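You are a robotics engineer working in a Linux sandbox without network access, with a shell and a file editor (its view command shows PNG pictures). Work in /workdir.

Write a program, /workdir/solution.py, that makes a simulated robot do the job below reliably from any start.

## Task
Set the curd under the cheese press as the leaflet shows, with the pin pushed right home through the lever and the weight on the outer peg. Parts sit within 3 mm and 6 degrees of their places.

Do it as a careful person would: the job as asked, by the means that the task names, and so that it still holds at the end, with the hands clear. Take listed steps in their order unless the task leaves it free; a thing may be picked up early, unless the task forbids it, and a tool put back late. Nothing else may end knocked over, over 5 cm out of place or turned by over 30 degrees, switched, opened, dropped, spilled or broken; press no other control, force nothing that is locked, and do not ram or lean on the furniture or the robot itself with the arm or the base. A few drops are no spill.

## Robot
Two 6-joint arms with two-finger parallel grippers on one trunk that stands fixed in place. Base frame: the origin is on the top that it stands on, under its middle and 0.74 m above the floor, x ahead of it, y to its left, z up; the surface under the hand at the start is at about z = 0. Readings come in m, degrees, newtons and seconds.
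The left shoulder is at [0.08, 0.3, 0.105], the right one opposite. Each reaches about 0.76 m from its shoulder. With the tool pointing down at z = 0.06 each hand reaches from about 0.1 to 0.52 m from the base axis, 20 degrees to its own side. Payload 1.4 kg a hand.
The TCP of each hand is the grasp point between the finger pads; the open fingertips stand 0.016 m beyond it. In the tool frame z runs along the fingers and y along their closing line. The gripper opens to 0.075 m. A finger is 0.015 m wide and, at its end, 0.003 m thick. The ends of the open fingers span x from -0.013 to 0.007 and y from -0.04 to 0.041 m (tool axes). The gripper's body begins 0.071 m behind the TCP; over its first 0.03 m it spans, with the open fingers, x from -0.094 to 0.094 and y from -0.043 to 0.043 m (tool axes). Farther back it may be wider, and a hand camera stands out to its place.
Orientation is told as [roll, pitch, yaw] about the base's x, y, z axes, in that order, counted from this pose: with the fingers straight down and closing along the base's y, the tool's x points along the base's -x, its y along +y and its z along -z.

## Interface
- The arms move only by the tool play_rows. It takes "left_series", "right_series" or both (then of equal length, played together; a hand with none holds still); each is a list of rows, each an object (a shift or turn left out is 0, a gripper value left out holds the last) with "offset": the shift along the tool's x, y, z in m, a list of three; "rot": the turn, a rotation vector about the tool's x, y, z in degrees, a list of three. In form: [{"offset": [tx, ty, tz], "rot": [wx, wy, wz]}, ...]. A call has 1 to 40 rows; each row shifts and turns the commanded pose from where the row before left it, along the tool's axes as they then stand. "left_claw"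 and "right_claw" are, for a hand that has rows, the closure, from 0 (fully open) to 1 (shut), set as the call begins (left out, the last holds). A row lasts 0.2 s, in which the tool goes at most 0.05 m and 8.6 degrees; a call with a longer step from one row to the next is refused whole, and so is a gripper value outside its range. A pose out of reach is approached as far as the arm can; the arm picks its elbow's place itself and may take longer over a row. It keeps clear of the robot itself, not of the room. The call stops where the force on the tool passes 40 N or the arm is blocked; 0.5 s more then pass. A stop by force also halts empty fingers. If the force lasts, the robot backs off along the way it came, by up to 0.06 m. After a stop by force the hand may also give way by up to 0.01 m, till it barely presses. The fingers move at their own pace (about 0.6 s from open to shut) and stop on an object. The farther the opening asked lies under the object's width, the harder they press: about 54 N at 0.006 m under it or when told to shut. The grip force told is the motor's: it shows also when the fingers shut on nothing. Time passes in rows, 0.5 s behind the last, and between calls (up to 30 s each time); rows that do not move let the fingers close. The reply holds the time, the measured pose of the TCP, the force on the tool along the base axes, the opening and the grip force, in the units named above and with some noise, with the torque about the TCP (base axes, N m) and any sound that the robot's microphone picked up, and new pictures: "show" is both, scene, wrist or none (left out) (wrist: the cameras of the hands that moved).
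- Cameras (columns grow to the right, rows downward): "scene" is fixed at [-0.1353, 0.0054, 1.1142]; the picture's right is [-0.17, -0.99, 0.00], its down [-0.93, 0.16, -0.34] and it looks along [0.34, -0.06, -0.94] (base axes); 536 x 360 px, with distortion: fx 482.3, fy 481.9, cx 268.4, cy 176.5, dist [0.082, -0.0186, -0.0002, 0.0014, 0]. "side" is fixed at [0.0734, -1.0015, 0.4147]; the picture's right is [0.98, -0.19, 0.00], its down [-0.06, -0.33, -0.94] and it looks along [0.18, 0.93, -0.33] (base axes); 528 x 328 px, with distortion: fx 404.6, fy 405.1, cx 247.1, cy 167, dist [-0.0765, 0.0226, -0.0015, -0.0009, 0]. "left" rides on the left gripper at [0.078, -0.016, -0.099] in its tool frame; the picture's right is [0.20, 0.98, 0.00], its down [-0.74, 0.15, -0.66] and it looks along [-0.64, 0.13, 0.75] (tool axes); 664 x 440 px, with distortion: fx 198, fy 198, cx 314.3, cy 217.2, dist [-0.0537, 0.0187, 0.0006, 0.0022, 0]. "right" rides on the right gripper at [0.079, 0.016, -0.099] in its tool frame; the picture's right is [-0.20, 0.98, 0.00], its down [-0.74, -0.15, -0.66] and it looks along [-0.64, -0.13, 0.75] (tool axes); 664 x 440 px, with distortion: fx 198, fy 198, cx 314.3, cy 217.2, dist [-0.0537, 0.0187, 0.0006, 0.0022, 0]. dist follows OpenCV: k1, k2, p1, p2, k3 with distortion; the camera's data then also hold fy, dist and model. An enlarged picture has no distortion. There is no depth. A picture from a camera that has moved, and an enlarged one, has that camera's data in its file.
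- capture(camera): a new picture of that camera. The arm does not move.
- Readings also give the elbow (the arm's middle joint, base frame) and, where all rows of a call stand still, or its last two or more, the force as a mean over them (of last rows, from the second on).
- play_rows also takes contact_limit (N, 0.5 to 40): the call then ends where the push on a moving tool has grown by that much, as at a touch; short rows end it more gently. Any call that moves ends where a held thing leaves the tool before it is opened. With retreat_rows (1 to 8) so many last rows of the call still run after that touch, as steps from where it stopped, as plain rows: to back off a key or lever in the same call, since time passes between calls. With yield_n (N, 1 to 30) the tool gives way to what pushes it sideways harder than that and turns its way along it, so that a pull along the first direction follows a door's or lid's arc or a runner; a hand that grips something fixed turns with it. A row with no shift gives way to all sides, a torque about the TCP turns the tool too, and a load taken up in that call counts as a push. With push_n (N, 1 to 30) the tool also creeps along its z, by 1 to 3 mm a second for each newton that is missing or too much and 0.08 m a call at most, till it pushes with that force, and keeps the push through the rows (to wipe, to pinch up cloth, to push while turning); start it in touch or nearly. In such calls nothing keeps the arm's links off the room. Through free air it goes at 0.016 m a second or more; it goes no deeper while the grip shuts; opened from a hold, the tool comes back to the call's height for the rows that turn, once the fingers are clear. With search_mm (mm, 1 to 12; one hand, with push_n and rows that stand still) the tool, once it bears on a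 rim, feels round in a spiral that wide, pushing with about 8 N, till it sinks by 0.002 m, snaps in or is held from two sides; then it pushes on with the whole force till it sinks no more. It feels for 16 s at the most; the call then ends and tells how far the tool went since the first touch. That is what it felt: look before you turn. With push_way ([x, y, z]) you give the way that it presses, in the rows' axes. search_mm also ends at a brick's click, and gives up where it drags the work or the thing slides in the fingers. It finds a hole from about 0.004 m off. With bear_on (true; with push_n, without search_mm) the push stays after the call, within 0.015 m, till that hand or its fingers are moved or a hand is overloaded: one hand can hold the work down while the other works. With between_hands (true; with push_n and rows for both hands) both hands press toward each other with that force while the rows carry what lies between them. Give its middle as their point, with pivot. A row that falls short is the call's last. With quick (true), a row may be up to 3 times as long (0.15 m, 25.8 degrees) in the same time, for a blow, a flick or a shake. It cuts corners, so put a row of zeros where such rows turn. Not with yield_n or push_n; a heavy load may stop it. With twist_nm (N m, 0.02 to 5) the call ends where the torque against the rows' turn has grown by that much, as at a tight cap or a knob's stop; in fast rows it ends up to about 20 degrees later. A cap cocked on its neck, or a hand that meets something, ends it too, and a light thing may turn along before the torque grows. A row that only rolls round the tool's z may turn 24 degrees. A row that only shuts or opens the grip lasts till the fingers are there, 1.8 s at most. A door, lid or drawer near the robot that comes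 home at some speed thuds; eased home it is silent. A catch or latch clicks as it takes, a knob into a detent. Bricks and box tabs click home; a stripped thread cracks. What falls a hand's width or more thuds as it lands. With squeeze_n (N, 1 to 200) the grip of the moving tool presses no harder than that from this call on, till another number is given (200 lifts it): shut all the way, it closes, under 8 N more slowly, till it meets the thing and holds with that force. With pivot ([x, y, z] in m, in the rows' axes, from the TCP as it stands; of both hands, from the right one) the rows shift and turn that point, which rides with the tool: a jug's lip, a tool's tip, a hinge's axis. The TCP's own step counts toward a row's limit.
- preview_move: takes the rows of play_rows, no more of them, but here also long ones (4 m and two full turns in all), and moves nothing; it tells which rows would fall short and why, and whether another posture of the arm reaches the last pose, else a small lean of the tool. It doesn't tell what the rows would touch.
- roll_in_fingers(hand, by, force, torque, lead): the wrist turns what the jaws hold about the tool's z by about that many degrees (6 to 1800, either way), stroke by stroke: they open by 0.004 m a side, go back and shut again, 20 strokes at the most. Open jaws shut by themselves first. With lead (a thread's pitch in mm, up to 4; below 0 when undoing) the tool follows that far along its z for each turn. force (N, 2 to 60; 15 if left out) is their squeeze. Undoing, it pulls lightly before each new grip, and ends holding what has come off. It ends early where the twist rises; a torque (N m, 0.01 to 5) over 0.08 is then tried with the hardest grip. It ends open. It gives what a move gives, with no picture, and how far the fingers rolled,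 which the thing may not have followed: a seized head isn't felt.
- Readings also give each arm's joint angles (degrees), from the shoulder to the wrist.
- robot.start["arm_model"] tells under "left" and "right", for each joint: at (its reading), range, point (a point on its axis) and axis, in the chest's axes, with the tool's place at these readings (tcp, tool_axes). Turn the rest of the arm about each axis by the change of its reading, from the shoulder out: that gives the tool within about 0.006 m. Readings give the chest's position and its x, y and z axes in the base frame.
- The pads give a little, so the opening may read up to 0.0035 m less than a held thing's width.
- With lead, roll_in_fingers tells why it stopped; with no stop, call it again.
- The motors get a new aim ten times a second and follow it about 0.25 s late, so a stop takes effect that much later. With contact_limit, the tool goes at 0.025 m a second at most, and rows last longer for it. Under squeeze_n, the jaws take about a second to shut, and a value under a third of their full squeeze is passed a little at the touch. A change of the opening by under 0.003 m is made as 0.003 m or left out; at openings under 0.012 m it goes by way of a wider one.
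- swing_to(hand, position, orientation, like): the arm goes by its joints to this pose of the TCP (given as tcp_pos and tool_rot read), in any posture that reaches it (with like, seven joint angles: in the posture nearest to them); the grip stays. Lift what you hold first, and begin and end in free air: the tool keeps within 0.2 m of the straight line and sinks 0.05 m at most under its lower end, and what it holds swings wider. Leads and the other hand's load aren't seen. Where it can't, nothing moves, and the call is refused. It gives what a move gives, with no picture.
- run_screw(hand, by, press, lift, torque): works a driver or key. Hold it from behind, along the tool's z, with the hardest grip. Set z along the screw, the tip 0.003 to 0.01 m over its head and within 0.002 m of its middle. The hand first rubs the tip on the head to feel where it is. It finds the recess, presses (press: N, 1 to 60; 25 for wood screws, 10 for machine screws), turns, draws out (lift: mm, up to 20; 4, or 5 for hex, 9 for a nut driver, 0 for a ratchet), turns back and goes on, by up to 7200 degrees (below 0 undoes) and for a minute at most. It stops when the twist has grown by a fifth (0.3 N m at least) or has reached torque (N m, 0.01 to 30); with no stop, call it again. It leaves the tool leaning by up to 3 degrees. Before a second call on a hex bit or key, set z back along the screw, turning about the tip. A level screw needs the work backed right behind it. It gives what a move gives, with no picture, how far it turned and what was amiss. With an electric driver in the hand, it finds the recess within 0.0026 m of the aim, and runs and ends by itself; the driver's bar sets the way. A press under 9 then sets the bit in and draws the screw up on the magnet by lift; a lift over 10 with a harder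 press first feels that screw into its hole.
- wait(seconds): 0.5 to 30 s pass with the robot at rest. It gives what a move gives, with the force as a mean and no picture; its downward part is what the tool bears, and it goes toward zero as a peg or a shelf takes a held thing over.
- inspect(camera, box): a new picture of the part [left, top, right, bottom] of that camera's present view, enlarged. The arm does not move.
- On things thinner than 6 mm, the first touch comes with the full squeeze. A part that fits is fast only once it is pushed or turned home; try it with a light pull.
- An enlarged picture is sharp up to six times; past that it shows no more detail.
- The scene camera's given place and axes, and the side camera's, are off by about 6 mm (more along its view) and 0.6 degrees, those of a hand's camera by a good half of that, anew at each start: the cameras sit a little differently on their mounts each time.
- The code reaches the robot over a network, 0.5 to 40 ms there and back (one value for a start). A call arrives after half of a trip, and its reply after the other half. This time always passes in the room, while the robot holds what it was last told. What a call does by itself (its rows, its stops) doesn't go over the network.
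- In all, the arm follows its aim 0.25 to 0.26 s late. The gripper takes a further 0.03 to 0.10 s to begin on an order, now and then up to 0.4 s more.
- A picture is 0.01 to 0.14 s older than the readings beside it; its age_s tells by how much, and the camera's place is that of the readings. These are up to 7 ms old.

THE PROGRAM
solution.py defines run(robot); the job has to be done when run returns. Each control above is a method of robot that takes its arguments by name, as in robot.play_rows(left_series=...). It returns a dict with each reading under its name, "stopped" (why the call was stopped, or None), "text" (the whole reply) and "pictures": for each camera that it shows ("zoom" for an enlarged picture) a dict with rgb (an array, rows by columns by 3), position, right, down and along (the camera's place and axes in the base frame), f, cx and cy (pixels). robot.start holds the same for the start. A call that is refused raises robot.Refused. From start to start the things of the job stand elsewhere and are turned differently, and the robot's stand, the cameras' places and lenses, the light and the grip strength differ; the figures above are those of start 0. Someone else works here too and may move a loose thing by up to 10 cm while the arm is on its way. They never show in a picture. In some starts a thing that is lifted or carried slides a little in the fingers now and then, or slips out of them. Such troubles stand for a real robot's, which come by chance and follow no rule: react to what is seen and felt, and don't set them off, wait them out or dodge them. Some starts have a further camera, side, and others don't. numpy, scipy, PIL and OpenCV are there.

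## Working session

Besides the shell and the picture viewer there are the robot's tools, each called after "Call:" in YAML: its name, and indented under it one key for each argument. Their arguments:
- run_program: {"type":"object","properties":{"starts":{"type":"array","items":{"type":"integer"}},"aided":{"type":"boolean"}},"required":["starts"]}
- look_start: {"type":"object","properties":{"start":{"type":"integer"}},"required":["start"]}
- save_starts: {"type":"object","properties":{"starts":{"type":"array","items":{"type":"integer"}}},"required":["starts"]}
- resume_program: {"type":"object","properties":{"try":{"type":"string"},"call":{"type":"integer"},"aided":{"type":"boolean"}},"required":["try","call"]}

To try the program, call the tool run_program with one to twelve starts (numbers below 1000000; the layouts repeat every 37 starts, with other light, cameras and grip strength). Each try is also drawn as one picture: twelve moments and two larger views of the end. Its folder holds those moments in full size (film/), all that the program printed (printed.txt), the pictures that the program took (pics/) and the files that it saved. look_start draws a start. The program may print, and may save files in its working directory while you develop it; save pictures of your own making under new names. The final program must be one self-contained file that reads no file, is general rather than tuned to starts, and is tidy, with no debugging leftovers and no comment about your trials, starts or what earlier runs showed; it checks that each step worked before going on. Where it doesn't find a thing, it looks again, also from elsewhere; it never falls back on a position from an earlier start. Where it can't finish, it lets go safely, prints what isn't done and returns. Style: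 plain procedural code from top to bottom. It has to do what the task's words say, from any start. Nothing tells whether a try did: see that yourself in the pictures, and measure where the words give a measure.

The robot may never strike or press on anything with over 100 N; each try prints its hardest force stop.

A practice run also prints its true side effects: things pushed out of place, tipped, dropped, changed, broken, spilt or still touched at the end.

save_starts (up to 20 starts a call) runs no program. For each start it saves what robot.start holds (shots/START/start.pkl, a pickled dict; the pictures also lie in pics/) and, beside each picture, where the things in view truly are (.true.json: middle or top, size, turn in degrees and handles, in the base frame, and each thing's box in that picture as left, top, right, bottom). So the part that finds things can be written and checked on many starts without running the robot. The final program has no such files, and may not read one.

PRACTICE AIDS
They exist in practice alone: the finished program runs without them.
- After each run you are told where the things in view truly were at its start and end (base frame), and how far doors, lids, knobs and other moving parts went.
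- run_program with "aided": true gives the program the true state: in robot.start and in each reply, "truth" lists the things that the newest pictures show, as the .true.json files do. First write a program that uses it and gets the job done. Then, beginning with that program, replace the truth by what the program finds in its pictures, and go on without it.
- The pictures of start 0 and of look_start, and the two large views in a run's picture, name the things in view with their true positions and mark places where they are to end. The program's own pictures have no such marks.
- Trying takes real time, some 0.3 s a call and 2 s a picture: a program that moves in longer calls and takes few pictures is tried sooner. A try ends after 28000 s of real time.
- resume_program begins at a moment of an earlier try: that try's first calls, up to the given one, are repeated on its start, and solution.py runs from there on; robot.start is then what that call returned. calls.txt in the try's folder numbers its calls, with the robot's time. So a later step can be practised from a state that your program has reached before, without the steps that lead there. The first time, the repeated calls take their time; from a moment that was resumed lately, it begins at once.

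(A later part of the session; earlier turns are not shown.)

```bash
cd /workdir; cat src/a_core.py src/b_shapes.py
```

```text
"""Assemble the lever cheese press: dish, mould, curd, follower, push rod, lever, pin, weight.

Things are found by fitting their shapes to the pictures. The press serves as the
gauge on which the cameras and the arms' joint errors are calibrated. Units are metres and radians.
"""
import cv2
import numpy as np
from scipy.optimize import least_squares
from scipy.sparse.csgraph import dijkstra
from scipy.spatial import ConvexHull
from scipy.spatial.transform import Rotation

MM = 0.001
DEG = np.pi / 180
X, Y, Z = np.eye(3)
HANDS = ("left", "right")


class Trouble(Exception):
    """A step did not work out."""


# ---------------------------------------------------------------- poses (4 x 4, stackable)

def unit(v):
    return v / np.maximum(np.linalg.norm(v, axis=-1, keepdims=True), 1e-12)


def pose(rot=np.eye(3), pos=(0, 0, 0)):
    rot, pos = np.asarray(rot, float), np.asarray(pos, float)
    out = np.zeros(np.broadcast_shapes(rot.shape[:-2], pos.shape[:-1]) + (4, 4))
    out[..., :3, :3], out[..., :3, 3], out[..., 3, 3] = rot, pos, 1
    return out


def shift(pos):
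    return pose(pos=pos)


def turn(axis, angle):
    """Turn about coordinate axis 0, 1 or 2."""
    rot = np.zeros(np.shape(angle) + (3, 3))
    i, j = (axis + 1) % 3, (axis + 2) % 3
    rot[..., axis, axis] = 1
    rot[..., i, i] = rot[..., j, j] = np.cos(angle)
    rot[..., j, i], rot[..., i, j] = np.sin(angle), -np.sin(angle)
    return pose(rot)


def twist(v):
    """Pose from a shift and a rotation vector."""
    v = np.asarray(v, float)
    return pose(Rotation.from_rotvec(v[..., 3:].reshape(-1, 3)).as_matrix().reshape(v.shape[:-1] + (3, 3)), v[..., :3])


def untwist(frame):
    rot = Rotation.from_matrix(frame[..., :3, :3].reshape(-1, 3, 3)).as_rotvec()
    return np.concatenate([frame[..., :3, 3], rot.reshape(frame.shape[:-2] + (3,))], -1)


def inverse(frame):
    rot = np.swapaxes(frame[..., :3, :3], -1, -2)
    return pose(rot, -(rot @ frame[..., :3, 3:])[..., 0])


def carry(frame, points):
    """Points (n x 3) taken through one pose or a stack of poses."""
    return np.asarray(points) @ np.swapaxes(frame[..., :3, :3], -1, -2) + frame[..., None, :3, 3]


def nudged(frame, v):
    """The pose shifted, and turned about its own origin, along the world's axes."""
    step = twist(v)
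    return pose(step[..., :3, :3] @ frame[..., :3, :3], step[..., :3, 3] + frame[..., :3, 3])


def gap_between(frame, goal):
    """The nudge that takes a pose to the goal."""
    return untwist(pose(goal[..., :3, :3] @ np.swapaxes(frame[..., :3, :3], -1, -2), goal[..., :3, 3] - frame[..., :3, 3]))


def grid(*axes):
    return np.stack(np.meshgrid(*axes, indexing="ij"), -1).reshape(-1, len(axes))


def span(half, step):
    return np.arange(-round(half / step), round(half / step) + 1) * step


def batches(count, size):
    return [slice(first, first + size) for first in range(0, count, size)]


def spread(along, about, rot=np.eye(3)):
    """Covariance of a nudge from deviations along and about the axes of rot."""
    full = np.kron(np.eye(2), rot)
    return full @ np.diag(np.r_[np.broadcast_to(along, 3), np.broadcast_to(about, 3)] ** 2) @ full.T


def spread_at(frame, source, covariance):
    """Covariance of a pose that hangs rigidly on another with this covariance."""
    lever = np.eye(6)
    lever[:3, 3:] = np.cross(frame[:3, 3] - source[:3, 3], np.eye(3))
    return lever @ covariance @ lever.T


# ---------------------------------------------------------------- arm kinematics
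# Joints: base yaw, shoulder, elbow, wrist pitch, wrist side (0 in the arm's plane), roll.

SHOULDER = {"left": np.array([0.06, 0.3, 0.105]), "right": np.array([0.06, -0.3, 0.105])}
LINKS = [((0, 0, 0), 2), ((0.02, 0, 0), 1), ((0, 0, 0.264), 1), ((-0.06, 0, 0.245), 1), ((0, 0, 0.074), 0), ((0, 0, 0), 2)]
TCP = np.array([0.044, 0, 0.1664])
LIMITS = {"left": np.radians([[-173, -88, 20, -88, -88, -118], [148, 118, 175, 88, 88, 118]]),
          "right": np.radians([[-148, -88, 20, -88, -88, -118], [173, 118, 175, 88, 88, 118]])}
DOWN = turn(1, np.pi)
MOUNT = {hand: shift((0.0790, -0.0163 * side, -0.0990)) @ turn(2, (90 - 11.71 * side) * DEG) @ turn(0, -41.04 * DEG)
         for hand, side in zip(HANDS, (1, -1))}


def link_frames(hand, q):
    """Frames of the six links and of the tool."""
    frames, frame = [], shift(SHOULDER[hand])
    for (offset, axis), angle in zip(LINKS, np.moveaxis(q, -1, 0)):
        frame = frame @ shift(offset) @ turn(axis, angle)
        frames.append(frame)
    return frames + [frame @ shift(TCP)]


def solve_joints(hand, tool):
    """Joint angles for tool poses; NaN where a pose is out of reach."""
    upper, fore, kink = 0.264, np.hypot(0.245, 0.06), np.arctan2(0.06, 0.245)
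    wrist = tool[..., :3, 3] - tool[..., :3, :3] @ TCP - SHOULDER[hand]
    yaw = np.arctan2(wrist[..., 1], wrist[..., 0])
    rot = turn(2, -yaw) @ tool
    side = -np.arcsin(np.clip(rot[..., 1, 2], -1, 1))
    pitch = np.arctan2(rot[..., 0, 2], rot[..., 2, 2]) % (2 * np.pi)
    rest = turn(0, -side) @ turn(1, -pitch) @ rot
    out = np.hypot(wrist[..., 0], wrist[..., 1]) - 0.02 - 0.074 * np.sin(pitch)
    up = wrist[..., 2] - 0.074 * np.cos(pitch)
    bend = (out ** 2 + up ** 2 - upper ** 2 - fore ** 2) / (2 * upper * fore)
    elbow = np.where(abs(bend) < 1, np.arccos(np.clip(bend, -1, 1)), np.nan)
    shoulder = np.arctan2(out, up) - np.arctan2(fore * np.sin(elbow), upper + fore * bend)
    return np.stack([yaw, shoulder, elbow + kink, pitch - shoulder - elbow - kink, side,
                     np.arctan2(rest[..., 1, 0], rest[..., 0, 0])], -1)


def read_tool(reply, hand):
    rot = Rotation.from_euler("xyz", reply[hand + "_tool_rot"], degrees=True).as_matrix()
    return pose(rot, reply[hand + "_tcp_pos"]) @ DOWN


# ---------------------------------------------------------------- shapes (given in mm)
# A solid is a block, a tube or a convex hull. An edge sample is a row of
# point, tangent, the two faces' normals, rounding radius, and side (for a cylinder's outline).

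def block(low, high, colour=None, at=np.eye(4)):
    low, high = np.array(low) * MM, np.array(high) * MM
    half = abs(high - low) / 2
    planes = np.c_[np.vstack([np.eye(3), -np.eye(3)]), -np.tile(half, 2)]
    return dict(at=at @ shift((low + high) / 2), half=half, planes=planes, size=np.linalg.norm(half), colour=colour)


def tube(outer, inner, bottom, top, colour=None, at=np.eye(4)):
    half = (top - bottom) / 2 * MM
    return dict(at=at @ shift(Z * (top + bottom) / 2 * MM), radii=(outer * MM, inner * MM), half=np.array([outer * MM, outer * MM, half]),
                size=np.hypot(outer * MM, half), colour=colour)


def hull(points):
    points = np.array(points) * MM
    middle = points.mean(0)
    planes = np.unique(ConvexHull(points - middle).equations.round(7), axis=0)
    return dict(at=shift(middle), planes=planes, size=np.linalg.norm(points - middle, axis=1).max(), colour=None)


def rod_between(start, end, radius):
    axis = unit(end - start)
    across = unit(np.cross(axis, Y + 0.01 * X))
    return tube(radius / MM, 0, 0, np.linalg.norm(end - start) / MM, at=pose(np.c_[across, np.cross(axis, across), axis], start))


def placed(solids, frame):
    return [dict(solid, at=frame @ solid["at"]) for solid in solids]


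def ray_depth(solid, origins, rays, inset=0.0):
    """Distance along each ray to the solid, shrunk by the inset; infinite for a miss."""
    rot = solid["at"][:3, :3]
    start, way = (origins - solid["at"][:3, 3]) @ rot, rays @ rot
    if "planes" in solid:
        height = start @ solid["planes"][:, :3].T + solid["planes"][:, 3] + inset
        rate = way @ solid["planes"][:, :3].T + 1e-12
        near = np.where(rate < 0, -height / rate, 0).max(-1).clip(0)
        far = np.where(rate > 0, -height / rate, np.inf).min(-1)
    else:
        outer, inner = solid["radii"]
        ends = [(side * (solid["half"][2] - inset) - start[..., 2]) / (way[..., 2] + 1e-12) for side in (-1, 1)]
        flat = (way[..., :2] ** 2).sum(-1) + 1e-12
        middle = -(start[..., :2] * way[..., :2]).sum(-1) / flat
        miss = (start[..., :2] ** 2).sum(-1) / flat - middle ** 2
        wall, bore = [np.sqrt((r ** 2 / flat - miss).clip(0)) for r in (outer - inset, inner + inset if inner else 0)]
        near = np.maximum(np.minimum(*ends), middle - wall).clip(0)
        near = np.where(abs(near - middle) < bore, middle + bore, near)
        far = np.minimum(np.maximum(*ends), middle + wall)
    return np.where(near < far, near, np.inf)


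def distance_to(solid, points):
    """Signed distance of points from a solid; for a hull, a lower bound of it."""
    local = (points - solid["at"][:3, 3]) @ solid["at"][:3, :3]
    if "half" not in solid:
        return (local @ solid["planes"][:, :3].T + solid["planes"][:, 3]).max(-1)
    if "radii" in solid:
        outer, inner = solid["radii"]
        radius = np.hypot(local[..., 0], local[..., 1])
        beyond = np.stack([np.maximum(radius - outer, inner - radius if inner else -1), abs(local[..., 2]) - solid["half"][2]], -1)
    else:
        beyond = abs(local) - solid["half"]
    return np.linalg.norm(beyond.clip(0), axis=-1) + beyond.max(-1).clip(None, 0)


def skin_points(solid):
    """Points on the outside of a block or a tube."""
    steps = [np.linspace(-half, half, 2 + int(half / (8 * MM))) for half in solid["half"]]
    if "radii" in solid:
        angle, height = grid(np.arange(0, 360, 22.5) * DEG, steps[2]).T
        points = np.c_[solid["radii"][0] * np.cos(angle), solid["radii"][0] * np.sin(angle), height]
    else:
        points = grid(*steps)
    return carry(solid["at"], points)


def edge(start, end, normal_a, normal_b, count, radius=0, side=0):
    start, end = np.array(start) * MM, np.array(end) * MM
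    points = start + (np.arange(count)[:, None] + 0.5) / count * (end - start)
    return np.c_[points, np.tile(np.r_[unit(end - start), normal_a, normal_b, radius * MM, side], (count, 1))]


def moved_edges(edges, frame):
    ways = edges[:, 3:12].reshape(-1, 3, 3) @ frame[:3, :3].T
    return np.c_[carry(frame, edges[:, :3]), ways.reshape(-1, 9), edges[:, 12:]]


def turned_edges(profile, count=48, at=np.eye(4), skip=(), soft=()):
    """Edges of a turned profile of (radius, height) corners, listed up the outside and in over the top.

    A soft corner shows only where it is the outline.
    """
    profile = np.array(profile, float)
    slope = unit(np.diff(profile, axis=0))
    normals = np.c_[slope[:, 1], np.zeros(len(slope)), -slope[:, 0]]
    spins = turn(2, np.arange(count) * 2 * np.pi / count)[:, :3, :3]
    rows = []
    for i, (radius, height) in enumerate(profile[:-1]):
        if i > 0 and i not in skip:
            parts = [spins @ v for v in ((radius * MM, 0, height * MM), Y, normals[i - 1], normals[i])]
            rows.append(np.hstack(parts + [np.tile([1e-6 * (i in soft), 0], (count, 1))]))
        top = profile[i + 1]
        if top[0] == radius and top[1] > height + 3:
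            samples = int(np.clip((top[1] - height) / 2, 3, 14))
            rows += [edge((0, 0, height), (0, 0, top[1]), 0 * X, 0 * X, samples, radius, side) for side in (1, -1)]
    return moved_edges(np.vstack(rows), at)


def block_edges(low, high, counts, radius=0):
    """Edges of a block, with so many samples on those along x, y and z."""
    rows, axes = [], np.eye(3)
    inner = np.array([low, high], float) + [[radius], [-radius]]
    for k, a, b in grid(range(3), range(2), range(2)):
        i, j = (k + 1) % 3, (k + 2) % 3
        corner = inner[a, i] * axes[i] + inner[b, j] * axes[j]
        if counts[k]:
            rows.append(edge(corner + inner[0, k] * axes[k], corner + inner[1, k] * axes[k],
                             (2 * a - 1) * axes[i], (2 * b - 1) * axes[j], counts[k], radius))
    return np.vstack(rows)


def body(edges, solids):
    skin = np.vstack([skin_points(solid) for solid in solids])
    middle = (skin.min(0) + skin.max(0)) / 2
    return dict(edges=np.vstack(edges), solids=solids, skin=skin, middle=middle, size=np.linalg.norm(skin - middle, axis=1).max())


def squeezed_curd(way, ratio):
    """The curd's shape, narrowed along a direction."""
    shape = BODIES["curd"]
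    edges, squash = shape["edges"].copy(), np.eye(3) + (ratio - 1) * np.outer(way, way)
    edges[:, :3] = (edges[:, :3] - shape["middle"]) @ squash + shape["middle"]
    edges[:, 3:6] = unit(edges[:, 3:6] @ squash)
    edges[:, 12] *= 1 + (ratio - 1) * (1 - way[2] ** 2)
    return dict(shape, edges=edges, solids=[tube(24 * ratio, 0, 4, 44, "cream")])


def mouth_edges(radius, face, at):
    """The rims of a countersunk hole along y, on the faces at +-face."""
    return [turned_edges([(radius + 1, face), (radius, face), (radius - 1, face - 1)], 20, at @ turn(0, side * np.pi / 2))
            for side in (1, -1)]


def press_body():
    """Origin on the table under the ring's middle; x runs along the lever, away from the post."""
    edges = [block_edges((-125, -65, 0), (155, 65, 20), (40, 20, 0), 2),
             turned_edges([(56, 19), (56, 20), (56, 24), (50.7, 24), (50.7, 20), (50.7, 19)], 60)[:240],
             block_edges((-119, -19.5, 20), (-75, 19.5, 139), (0, 0, 24), 1.6),
             block_edges((-119, -19.5, 139), (-75, 19.5, 166), (0, 0, 6)),
             edge((-75, -7.5, 139), (-75, 7.5, 139), X, Z, 6),
             edge((-117, -16, 168.3), (-117, 16, 168.3), Z, unit(Z - X), 8)]
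    edges += mouth_edges(5.9, 19.5, shift(HINGE))
    solids = [block((-125, -65, 0), (155, 65, 20), "wood"), tube(56, 50.7, 20, 24),
              block((-119, -19.5, 20), (-75, 19.5, 139), "wood"), block((-119, -19.5, 139), (-105.5, 19.5, 167), "wood")]
    for side in (1, -1):
        solids.append(block((-105.5, 7.5 * side, 139), (-75, 19.5 * side, 167), "wood"))
        solids += [tube(8, 0, 20, 26, at=shift((x * MM, 52 * side * MM, 0))) for x in (-112, 142)]
        edges.append(edge((-75, 7.5 * side, 139), (-75, 7.5 * side, 166), X, -side * Y, 8))
        for y, out in ((19.5 * side, side), (7.5 * side, -side)):
            bevel = unit(Z + out * Y)
            edges.append(edge((-102, y - 2 * out, 168.3), (-78, y - 2 * out, 168.3), Z, bevel, 8))
            edges.append(edge((-102, y, 166.2), (-78, y, 166.2), out * Y, bevel, 8))
    return body(edges, solids)


def lever_body():
    """Origin in the middle of the pivot hole; x runs toward the pegs."""
    edges = [block_edges((-15, -7, -11), (15, 7, 11), (8, 4, 6)), block_edges((15, -7, -11), (230, 7, 11), (40, 0, 0), 1.5),
             block_edges((215, -7, -11), (230, 7, 11), (0, 4, 6), 1.5)] + mouth_edges(5.5, 7, np.eye(4))
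    solids = [block((-15, -7, -11), (15, 7, 11), "brass"), block((15, -6.7, -10.7), (229.7, 6.7, 10.7), "wood")]
    for x in PEGS:
        at = shift(x * X)
        edges.append(turned_edges([(0, 11), (15, 11), (15, 14), (4, 14), (4, 27), (2.3, 30), (0, 30)], 24, at, skip=(3, 4)))
        solids += [tube(15, 0, 11, 14, "brass", at), tube(4, 0, 14, 28, None, at)]
    return body(edges, solids)


def leaflet_body():
    """Origin at the middle of its foot. It leans back toward +y, and lines divide its pictures."""
    lean = turn(0, -30 * DEG)
    edges = [block_edges((-210, 0, 0), (210, 1, 305), (40, 0, 30))]
    edges += [edge((-200, 0, z), (200, 0, z), -Y, -Y, 24) for z in (96, 185)]
    edges += [edge((x, 0, 96), (x, 0, 274), -Y, -Y, 12) for x in (-101, 0, 101)]
    sheet = [block((-209, -0.2, 1), (209, 2, 11), "white", lean), block((-210, 0, 0), (210, 2, 305), "white", lean)]
    return body([moved_edges(np.vstack(edges), lean)],
                sheet + [block((-205, 10, 0), (205, 190, 3)), block((-205, 110, 0), (205, 190, 180))])


def blocks_body(blocks, colour):
    edges = [block_edges(low, high, np.clip(np.subtract(high, low) // 5, 0, 16).astype(int)) for low, high in blocks]
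    return body(edges, [block(low, high, colour) for low, high in blocks])


HINGE = np.array([-90, 0, 150]) * MM
PEGS = (160 * MM, 210 * MM)
BODIES = {
    "press": press_body(),
    "dish": body([turned_edges([(0, 0), (49.8, 0), (49.8, 19.2), (49.8, 21.8), (47.4, 21.8), (47.4, 19.4), (47.4, 3.7), (34.7, 3.7),
                                (34.7, 9.7), (32.5, 9.7), (30.8, 8), (30.8, 3.7), (0, 3.7)], 60, skip=(6, 9), soft=(3, 4))],
                 [tube(47.4, 0, 0, 3.7, "grey"), tube(49.8, 47.4, 0, 21.8), tube(34.7, 30.8, 3.7, 8, "grey"),
                  tube(34.7, 32.5, 8, 9.7, "grey")]),
    "mould": body([turned_edges([(27, 0), (30.1, 0), (30.1, 70), (28.6, 70), (27, 68.5), (27, 0), (30.1, 0)])],
                  [tube(30.1, 27, 0, 68.5, "grey"), tube(30.1, 28.6, 68.5, 70)]),
    "curd": body([turned_edges([(0, 0), (22.9, 0), (25.2, 3.2), (25.2, 44.8), (22.9, 48), (0, 48)], soft=(2, 3))],
                 [tube(25.2, 0, 3.2, 44.8, "cream"), tube(22.9, 0, 0, 48, "cream")]),
    "follower": body([turned_edges([(0, 0), (24.5, 0), (26, 1.5), (26, 11), (25.2, 12.2), (12, 12.2), (12, 36),
                                    (8.1, 36), (6.6, 34.5), (6.6, 20)])],
                     [tube(26, 0, 1.5, 11, "wood"), tube(24.5, 0, 0, 12.2, "wood"), tube(12, 8.1, 12, 36, "wood"),
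                      tube(8.5, 6.6, 12, 34.5)]),
    "rod": body([turned_edges([(0, 0), (4.1, 0), (6, 1), (6, 13.8), (9, 13.8), (9, 37.8), (12, 37.8), (12, 43), (11, 44), (0, 44)],
                              32, skip=(3, 5))],
                [tube(6, 0, 1, 14, "grey"), tube(9, 0, 13.8, 38, "grey"), tube(12, 0, 37.8, 43, "grey"), tube(11, 0, 43, 44, "grey"),
                 tube(4.1, 0, 0, 1)]),
    "lever": lever_body(),
    "pin": body([turned_edges([(0, -20), (8.5, -20), (9.9, -18.7), (9.9, 0), (4, 0), (4, 43.3), (2.3, 47.3), (0, 47.3)],
                              24, skip=(4, 5), soft=(2,))],
                [tube(9.9, 0, -18.7, 0, "red"), tube(8.5, 0, -20, 0, "red"), tube(4, 0, 0, 43.3), tube(2.3, 0, 43, 47.3)]),
    "weight": body([turned_edges([(0, 0), (21, 0), (22.5, 1.3), (22.5, 43), (20.5, 45), (0, 45)])],
                   [tube(22.5, 0, 1.3, 43, "black"), tube(20.5, 0, 0, 45, "black")]),
    "slate": body([turned_edges([(0, 0), (44, 0), (44, 7), (0, 7)])], [tube(44, 0, 0, 7, "black")]),
    "lever rest": blocks_body([((-86, -25, 0), (-74, 25, 14)), ((74, -25, 0), (86, 25, 14)), ((-74, -9, 0), (74, 9, 6))], "white"),
    "pin rest": blocks_body([((-22, -35, 0), (22, 35, 5)), ((-11, 5, 5), (-6, 28, 27)), ((6, 5, 5), (11, 28, 27)),
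                             ((-5, -20, 5), (5, -12, 13))], "white"),
    "rod rest": body([block_edges((-25, -25, 0), (25, 25, 5), (10, 10, 0)),
                      turned_edges([(0, 5), (14, 5), (14, 20), (6.5, 20), (6.5, 5)], 32)],
                     [block((-25, -25, 0), (25, 25, 5), "white"), tube(14, 6.5, 5, 20, "white")]),
    "cheeses": body([block_edges((-120, -57, 0), (120, 57, 14), (20, 10, 0))]
                    + [turned_edges([(0, 14), (28, 14), (28, 54), (0, 54)], 32, shift(x * MM * X)) for x in (-75, 0, 75)],
                    [tube(28, 0, 14, 54, "orange", shift(x * MM * X)) for x in (0, -75, 75)] + [block((-120, -57, 0), (120, 57, 14))]),
    "leaflet": leaflet_body(),
}

# The mast with the robot's head and the arms' feet, in the base frame.
FEET = blocks_body([((25.5, y - 99.5, 0), (94.5, y + 99.5, 5)) for y in (300, -300)], "black")
MAST = [tube(55, 0, 0, 40), tube(42, 0, 40, 100), rod_between(0.05 * Z, np.array([-0.165, 0, 0.6]), 0.024),
        block((-178, -50, 600), (-86, 55, 665))]
TRUNK = MAST + FEET["solids"]
COLUMNS = {hand: tube(44, 0, 0, 140, at=shift(SHOULDER[hand] * (1, 1, 0))) for hand in HANDS}
# The robot keeps its hands out of the whole hull round an arm's foot and column.
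BASES = [solid for hand in HANDS
         for solid in placed([hull(np.vstack([grid((-35, 35), (-100, 100), [0]), grid((-35, 35), (-45, 45), [120])]))],
                             shift(SHOULDER[hand] * (1, 1, 0)))]
UPPER_ARM = tube(36, 0, -30, 300)

FINGER = [(16, -4, 2), (12, -8, 2.5), (0, -19, 4.5), (-15, -34, 7.5), (-31, -50, 14), (-40, -65, 18), (-51, -94, 23), (-62, -94, 23)]


def finger_section(z):
    """Rear edge and thickness of a finger at a height along the tool, in mm; its front edge is at x = 6.5."""
    table = np.array(FINGER[::-1], float)
    return np.interp(z, table[:, 0], table[:, 1]), np.interp(z, table[:, 0], table[:, 2])


def finger_hulls(side):
    return [hull([(x, side * y, z) for z, rear, thick in rows for x in (rear - 1, 7.5) for y in (-0.7, thick + 1)])
            for rows in ([(17, -4, 2)] + FINGER[1:4], FINGER[3:5], FINGER[4:])]


def finger_balls():
    """Balls (x, y, z, radius) that fill the finger on the +y side when the gripper is shut."""
    balls = []
    for z in (14.7, 11, 7, 2, -4, -11, -19, -28, -38, -50):
        rear, thick = finger_section(z)
        radius = thick / 2
        count = min(6, 2 + int((6.5 - rear) / max(2 * radius, 6)))
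        balls += [(x, radius, z, radius) for x in np.linspace(rear + radius, 6.5 - radius, count)]
    return np.array(balls) * MM


FINGER_HULLS = {side: finger_hulls(side) for side in (1, -1)}
FINGER_BALLS = finger_balls()
PADS = shift(9 * MM * Z)
PALM = [block((-94, -50, -86), (8, 50, -60)), tube(32, 0, -200, -86, at=shift((-0.044, 0, 0)))]
PALM_BALLS = np.array([(x, y, -73, 16) for x in (-82, -56, -30, -4) for y in (-48, -16, 16, 48)]
                      + [(-44, 0, z, 36) for z in (-105, -140, -175)] + [(x, 0, -113, 20) for x in (10, 45)]
                      + [(83, y, -104, 22) for y in (-16, 16)]) * MM
LINK_BALLS = {1: np.array([(0, 0, z, 44) for z in range(64, 280, 50)]) * MM,
              2: np.array([(-60, 0, z, 38) for z in range(10, 260, 47)]) * MM,
              3: np.array([(0, 0, 0, 42), (-45, 0, 10, 38), (-60, 0, 72, 40)]) * MM}
```

```bash
cd /workdir; cat src/i_plan.py src/y_debug.py
```

```text
# ---------------------------------------------------------------- the parts, and how to hold them

def hold(merit, width, point, depth, ways=np.eye(4)):
    """Grips (tool poses in a part's frame) that close on a point of it, so far up the fingers, with any lean. In mm."""
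    pad = np.array([1.25 - depth / 2, 0, 16 - depth]) * MM
    grips = (shift(np.array(point) * MM) @ ways).reshape(-1, 1, 4, 4) @ turn(1, np.arange(0, 360, 10) * DEG) @ shift(-pad)
    return [(grip, width * MM, merit) for grip in grips.reshape(-1, 4, 4)]


def part(host, seat, entry, squeeze, mass, *holds):
    """A part goes into its seat on the host over the last stretch (entry, in mm) of its way there."""
    return dict(host=host, seat=seat, entry=entry * MM, squeeze=squeeze, mass=mass, holds=[np.array(c) for c in zip(*sum(holds, []))])


BY_ENDS = turn(0, 90 * DEG)
EITHER_WAY = turn(2, np.radians([0, 180]))
PARTS = {
    "dish": part("press", shift(20 * MM * Z), 6, 30, 0.1, hold(0, 3.5, (0, 48.7, 15), 7), hold(0, 3.5, (0, -48.7, 15), 7)),
    "mould": part("dish", shift(3.7 * MM * Z), 19, 25, 0.1, hold(0, 60, (0, 0, 52), 12), hold(-0.15, 60, (0, 0, 59), 7),
                  hold(-1, 3.5, (0, 28.5, 61), 8), hold(-1, 3.5, (0, -28.5, 61), 8)),
    "curd": part("mould", np.eye(4), 70, 4, 0.1, hold(0, 50.4, (0, 0, 41), 6), hold(-2, 48, (0, 0, 24), 4, BY_ENDS)),
    "follower": part("mould", shift(48 * MM * Z), 22, 30, 0.03, hold(0, 24, (0, 0, 29), 7), hold(-0.1, 24, (0, 0, 31), 4),
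                     hold(-1.5, 52, (0, 0, 7), 4)),
    "rod": part("follower", shift(22 * MM * Z), 14, 30, 0.08, hold(0, 24, (0, 0, 41), 8), hold(-0.1, 24, (0, 0, 41), 5),
                hold(-0.7, 18, (0, 0, 24), 5), hold(-2, 44, (0, 0, 22), 5, BY_ENDS)),
    "lever": part("press", shift(HINGE), 30, 50, 0.1,
                  *[hold(worth, 14, (x, 0, 0), 7, EITHER_WAY) for x, worth in ((60, -0.45), (80, -0.2), (100, 0), (120, -0.8))],
                  *[hold(-0.5, 22, (x, 0, 0), 3.5, BY_ENDS @ EITHER_WAY) for x in (45, 65, 120, 132)],
                  *[hold(worth, 8, (x, 0, z), depth, turn(2, 90 * DEG) @ EITHER_WAY)
                    for x, z, depth, worth in ((160, 23, 5, -0.7), (160, 25, 4, -1.4), (210, 23, 5, -2.2), (210, 25, 4, -3))]),
    "pin": part("press", shift(HINGE - 20.7 * MM * Y) @ turn(0, -np.pi / 2), 47, 60, 0.03, hold(0, 20, (0, 0, -12), 7),
                hold(-0.1, 20, (0, 0, -12), 4), hold(-0.7, 8, (0, 0, 12), 4), hold(-2, 67, (0, 0, 13.6), 6, BY_ENDS)),
    "weight": part("lever", shift((PEGS[1], 0, 14 * MM)), 16, 60, 0.5, hold(0, 45, (0, 0, 26), 14), hold(-0.2, 45, (0, 0, 30), 9),
                   hold(-2, 45, (0, 0, 22.5), 12, BY_ENDS)),
}
SPINS = {name: turn(2, np.arange(0, 1 if name == "lever" else 360, 15) * DEG) for name in PARTS}
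# Tool poses, in the pin's frame, at which the shut fingertips meet the back of its head.
PUSHES = shift(-20 * MM * Z) @ turn(1, span(60, 15) * DEG) @ shift(np.array([-1, 0, -16]) * MM)
HOVER = 12 * MM
# The lever goes in level or, where the hand cannot rise so high, with this share of its way made by rocking on the rod.
ROCKS = np.array([0, 0.4, 0.75])
ROD_TOP = shift((0.102, 0, -0.011))
# How the weight moves as the lever takes its load.
SAG = np.array([0.5 * MM, 0, -4.5 * MM, 0, 1.5 * DEG, 0])


def opening(width):
    return np.where(width < 10 * MM, 14.5 * MM, np.minimum(OPEN, width + 13 * MM))


def holding(arm):
    return 0.6 * arm["width"] < arm["gap"] < arm["width"] + 3.5 * MM


def by_peg(name, widths):
    """Which grips are on a peg of the lever. They bear it only while it is upright, and do not guide it well enough to fit it."""
    return (name == "lever") & (np.asarray(widths) < 10 * MM)


def on_side(frame):
    return frame[2, 2] < 0.7


def stood_up(frame, share=1.0):
    """The lever's pose once it is rolled upright over its lower edge, or a share of the way there."""
    roll = np.arctan2(frame[2, 1], frame[2, 2])
    lower_edge = shift(np.array([0, -7 * np.sign(roll), -11]) * MM)
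    return frame @ lower_edge @ turn(0, -share * roll) @ inverse(lower_edge)


def swung(angle):
    """The tool turned about its closing line through the pads."""
    return PADS @ turn(1, angle) @ inverse(PADS)


def held_grips(arm, swings=(0,)):
    return inverse(arm["grip"]) @ swung(swings), np.full(len(swings), arm["width"])


def seat_of(cell, name):
    return cell["things"][PARTS[name]["host"]] @ PARTS[name]["seat"]


def way_out(name, seat):
    """The direction in which a part leaves its seat."""
    return -seat[:3, 2] if name == "pin" else seat[:3, 2]


def backed_out(name, seat, stretch):
    """The poses that a part may have so far out of its seat."""
    if name == "lever":
        return seat @ shift(stretch * np.outer(1 - ROCKS, Z)) @ ROD_TOP @ turn(1, stretch * ROCKS / 0.087) @ inverse(ROD_TOP)
    return shift(stretch * way_out(name, seat)) @ seat @ SPINS[name]


def seat_error(name, seat, frame):
    """How far a part stands out of its seat, how far it is beside it, and its tilt."""
    local = inverse(seat) @ frame
    tilt = np.linalg.norm(untwist(local)[3:]) if name == "lever" else np.arccos(min(local[2, 2], 1))
    return (frame[:3, 3] - seat[:3, 3]) @ way_out(name, seat), np.linalg.norm(local[:2, 3]), tilt


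def rate_routes(cell, arm, name, routes, able, gaps):
    """How comfortable it is for the arm to pass through each route of tool poses (grips x spins); -inf if it cannot."""
    scores = np.full(able.shape, -np.inf)
    q = joints_for(arm, routes[able])
    room = joint_room(arm, q).min(-1)
    reached = room > -5 * DEG
    able[able] = reached
    if able.any():
        q, room, tools = q[reached], room[reached], routes[able][:, 0]
        other = cell["arms"][HANDS[arm["hand"] == "left"]]
        solids = TRUNK + cell["walls"] + arm_solids(dict(other, q=LEANING_BACK[-1])) + thing_solids(cell, [name])
        frames = true_frames(arm, q.reshape(-1, 6))
        pairs = finger_pair(np.repeat(gaps[able.nonzero()[0]], q.shape[1]))
        own = np.minimum(own_clearance(frames, pairs), own_clearance(frames, PALM_BALLS)) + 8 * MM
        rest = np.min([link_clearance(frames, solids), ball_clearance(frames[-1], PALM_BALLS, solids), own], axis=0)
        fingers, rest = [values.reshape(len(q), -1).min(1) for values in (ball_clearance(frames[-1], pairs, solids, 0.01), rest)]
        ease = np.minimum(room / (15 * DEG), 1) + np.minimum(fingers / (5 * MM), 1) + np.minimum(rest / 0.025, 1)
        strain = abs(q[:, 0, 4:] * (0.15, 0.08)).sum(1) + 0.3 * abs(np.arccos(-tools[:, 2, 2].clip(-1, 1)) - 20 * DEG)
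        strain += 3 * (np.linalg.norm(tools[:, :3, 3] - SHOULDER[arm["hand"]], axis=1) - 0.42).clip(0)
        for shunned, reach, cost in arm["shunned"]:
            strain += np.where(miss(tools, shunned) < reach, cost, 0)
        tight = (room < 4 * DEG) | (fingers < 0.8 * MM) | (rest < 7 * MM)
        scores[able] = np.where((fingers > -1.5 * MM) & (rest > 2 * MM), ease - strain - 2 * tight + 25 * room.clip(None, 0), -np.inf)
    return scores


def on_table_ratings(cell, arm, name, frame, grips, widths):
    """Ratings for taking a part from this pose or setting it down there, and the routes from there outward."""
    tools = frame @ SPINS[name] @ grips[:, None]
    routes = np.stack([tools, shift(0.04 * Z) @ tools, tools @ shift(-0.02 * Z), tools @ shift(-0.06 * Z)], 2)
    if name == "lever" and on_side(frame):
        routes[by_peg(name, widths), 0, 1] = stood_up(frame) @ grips[by_peg(name, widths)]
    slant = abs(tools[..., 2, 1])
    return rate_routes(cell, arm, name, routes, (tools[..., 2, 2] < -0.2) & (slant < 0.55), opening(widths)) - 1.5 * slant, routes


def bearing(name, spot, widths):
    """Zero for the grips that can carry a part to a spot, else -inf."""
    return np.where(by_peg(name, widths) & (spot is not None and on_side(spot)), -np.inf, 0)


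def held_back(name, grips):
    """How far above its seat the curd is let go, as the fingers do not fit into the mould."""
    if name != "curd":
        return np.zeros(len(grips))
    return PARTS[name]["entry"] + 4 * MM - carry(grips, FINGER_BALLS[:, :3])[..., 2].min(1)


def seat_ratings(cell, arm, name, grips, widths):
    """Ratings for putting a part into its seat, and the routes from there outward."""
    seat, entry, short = seat_of(cell, name), PARTS[name]["entry"], held_back(name, grips)
    rocks, retreat = (ROCKS, 0.02) if name == "lever" else (np.zeros(1), 0.045)
    lowest = shift(short[:, None, None] * Z) @ backed_out(name, seat, 3 * MM * (name == "pin")) @ grips[:, None]
    hover = backed_out(name, seat, entry + HOVER) @ grips[:, None]
    routes = np.stack([lowest, lowest @ shift(-retreat / 2 * Z), lowest @ shift(-retreat * Z),
                       shift(0.022 * np.outer(1 - rocks, Z)) @ hover, hover], 2)
    able = (lowest[..., 2, 2] < 0.3) & ((short < 0.75 * entry) & ~by_peg(name, widths))[:, None]
    ratings = rate_routes(cell, arm, name, routes, able, opening(widths)) - 0.8 * rocks
    if name == "pin":  # seen end on, the camera cannot tell how it points
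        ratings -= 6 * (abs(unit(carry(grips, [MOUNT[arm["hand"]][:3, 3]]))[..., 2]) - 0.75).clip(0)
    return ratings, routes


def usable_holds(name):
    """The grips in which only the fingers' pads meet the part, with their widths and merits."""
    grips, widths, merits = PARTS[name]["holds"]
    solids, lifted = placed(BODIES[name]["solids"], shift(Z)), shift(Z) @ grips
    free = np.min([ball_clearance(lifted @ shift(-back * Z), balls, solids)
                   for back in (0, 0.02) for balls in (PALM_BALLS, finger_pair(opening(widths)))], axis=0) > 1.5 * MM
    near_lens = 0.06 - ball_clearance(lifted, PALM_BALLS[-2:] * (1, 1, 1, 0), solids)
    return grips[free], widths[free], (merits - 25 * near_lens)[free]


def best_agreed(cell, arm, ratings, routes):
    """The index of the best-rated route to which the robot agrees, or None. It becomes the arm's aim."""
    ratings = ratings.copy()
    stand_up(cell, arm)
    for _ in range(40):
        best = np.unravel_index(ratings.argmax(), ratings.shape)
        if ratings[best] == -np.inf:
            break
        arm["aim"] = routes[best][0]
        if robot_agrees(cell, arm, routes[best][0]) and robot_agrees(cell, arm, routes[best][-1]):
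            say("plan", arm["hand"], round(ratings[best], 2), best[0], np.degrees(joints_for(arm, arm["aim"])).round(), "vetoes", _)  #dbg
            return best
        arm["shunned"].append((arm["aim"], 16 * MM, np.inf))
        ratings[miss(routes[:, :, 0], arm["aim"]) < 16 * MM] = -np.inf
    return None


def plan_take(cell, arm, name, spot, looks):
    """The best route for taking a part in order to put it into its seat, or down at a spot, and the part's width there.

    With each look at the part, it keeps more to the route that it has.
    """
    grips, widths, merits = usable_holds(name)
    taking, routes = on_table_ratings(cell, arm, name, cell["things"][name], grips, widths)
    putting, _ = seat_ratings(cell, arm, name, grips, widths) if spot is None else on_table_ratings(cell, arm, name, spot, grips, widths)
    ratings = taking + (putting.max(1) + merits + bearing(name, spot, widths))[:, None]
    if looks:
        ratings -= np.minimum(30 * looks * miss(routes[:, :, 0], arm["aim"]), 0.7) + 0.3 * (widths != arm["width"])[:, None]
    best = best_agreed(cell, arm, ratings, routes)
    if best is None:
        raise Trouble(f"the {name} cannot be taken as planned")
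    return routes[best], widths[best[0]]


def free_spots(cell, name, lies, near):
    """Poses on the table in which a part would lie well clear of everything, roughly in order of their distance from a point."""
    places = cell["dice"].uniform((0.1, -0.45, 0), (0.5, 0.45, 0), (900, 3))
    places = places[np.argsort(np.linalg.norm(places - near, axis=1) + cell["dice"].uniform(0, 0.25, len(places)))]
    frames = shift(places) @ np.array(lies)[cell["dice"].integers(len(lies), size=len(places))]
    skin = carry(frames, BODIES[name]["skin"][::3])
    solids = TRUNK + BASES + cell["walls"] + thing_solids(cell, [name])
    return frames[np.min([distance_to(solid, skin).min(1) for solid in solids], axis=0) > 0.025]


def steady_lies(name):
    return USUAL_LIES[name] if name == "pin" else lying(name, spins=ANY_WAY if name == "lever" else [0])


def side_lies(name, frame):
    """Lies on its side, for a part that is not the right way up."""
    over = turn(0, np.sign(frame[2, 1]) * 85 * DEG) if name == "lever" else turn(1, (83 if name == "rod" else 90) * DEG)
    return lying(name, over, spins=ANY_WAY) if on_side(frame) else []


def choose_move(cell, name, later):
    """The arm that is to take a part, and a spot to set it down at if it is better taken from there to its seat.

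    Later is the cell as it will be at the part's turn.
    """
    grips, widths, merits = usable_holds(name)
    arms, frame = ready_arms(cell), cell["things"][name]

    def taking(state, at):
        return np.array([on_table_ratings(state, arm, name, at, grips, widths)[0].max(1) for arm in arms])

    seating = np.array([seat_ratings(later, arm, name, grips, widths)[0].max(1) for arm in arms]) + merits
    now = taking(cell, frame)
    direct = ((now if later is cell else taking(later, frame)) + seating).max(1)
    best = direct.max() + 1.5 + cell["relays"], arms[(direct - [0.3 * parked(arm) for arm in arms]).argmax()], None
    between = 0.22 * X + np.mean([SHOULDER[arms[ratings.max(1).argmax()]["hand"]] for ratings in (now, seating)], axis=0) * (1, 1, 0)
    righting = seating
    for lies, count, cost in ((steady_lies(name), 90, 0), (side_lies(name, frame), 40, 2)):
        if lies and best[0] < 5 - cost and now.max() > -np.inf:
            onward = righting
            for tried, spot in enumerate(free_spots(later, name, lies, between)[:count]):
                there = taking(later, spot)
                first, second = (now + there + merits + bearing(name, spot, widths)).max(1), (there + onward).max()
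                righting = np.maximum(righting, np.minimum(there + merits - 2, second))
                rating = min(first.max() + 0.5, max(second, -5 - 10 * np.linalg.norm(spot[:3, 3] - between))) - cost
                if rating > best[0]:
                    best = rating, arms[first.argmax()], spot
                if best[0] > 5.5 - 0.04 * tried:
                    break
    say("choose", name, direct.round(2), round(best[0], 2), best[1]["hand"], None if best[2] is None else np.round(untwist(best[2]) * UNITS))  #dbg
    return (None, None) if best[0] == -np.inf else best[1:]


import pickle, time  #dbg
UNITS = np.array([1e3] * 3 + [1 / DEG] * 3)  #dbg
SNAPS = [0]  #dbg
np.set_printoptions(suppress=True, linewidth=200)  #dbg
def say(*a):  #dbg
    with open("log.txt", "a") as f: print(*a, file=f)  #dbg
def snap(tag, view, things, **more):  #dbg
    SNAPS[0] += 1  #dbg
    pickle.dump(dict({k: view[k] for k in ("rgb", "f", "centre", "at", "hiders")}, ref=view["log"].mean((0, 1)), tone=view["tone"].mean((0, 1)), things=dict(things), **more), open(f"v{SNAPS[0]:03d}_{tag}.pkl", "wb"))  #dbg
    say(f"[v{SNAPS[0]:03d}_{tag}]")  #dbg
import glob  #dbg
class Counted:  #dbg
    def __init__(s, r, n=0): s.r = r; s.n = n; s.start = r.start; s.Refused = r.Refused  #dbg
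    def __getattr__(s, k):  #dbg
        def f(**a):  #dbg
            out = getattr(s.r, k)(**a); s.n += 1  #dbg
            if k == "preview_move": return out  #dbg
            t = [l for l in out["text"].split("\n") if not l.startswith(("left_", "right_", "chest", "t:", "left joints", "right joints")) and "cx and cy" not in l]  #dbg
            if t and "changed by as much" not in t[0]: say("TEXT", s.n + 2, k, t)  #dbg
            return out  #dbg
        return f  #dbg
def checkpoint(cell, tag):  #dbg
    n = cell["robot"].n + 2  #dbg
    pickle.dump(dict({k: v for k, v in cell.items() if k != "robot"}, start=cell["robot"].start, n=n - 2), open(f"cp{n:03d}_{tag}.pkl", "wb")); say("checkpoint", n, tag)  #dbg
def resume(robot):  #dbg
    cell = min((pickle.load(open(f, "rb")) for p in RESUME.split() for f in glob.glob("/workdir/runs/" + p)), key=lambda c: sum(miss(c["arms"][h]["read"], read_tool(robot.start, h)) for h in HANDS if h + "_tcp_pos" in robot.start))  #dbg
    cell["robot"] = Counted(robot, cell.pop("n")); cell["robot"].start = cell.pop("start"); note_readings(cell, robot.start)  #dbg
    cell.setdefault("doubted", None); return cell  #dbg
```

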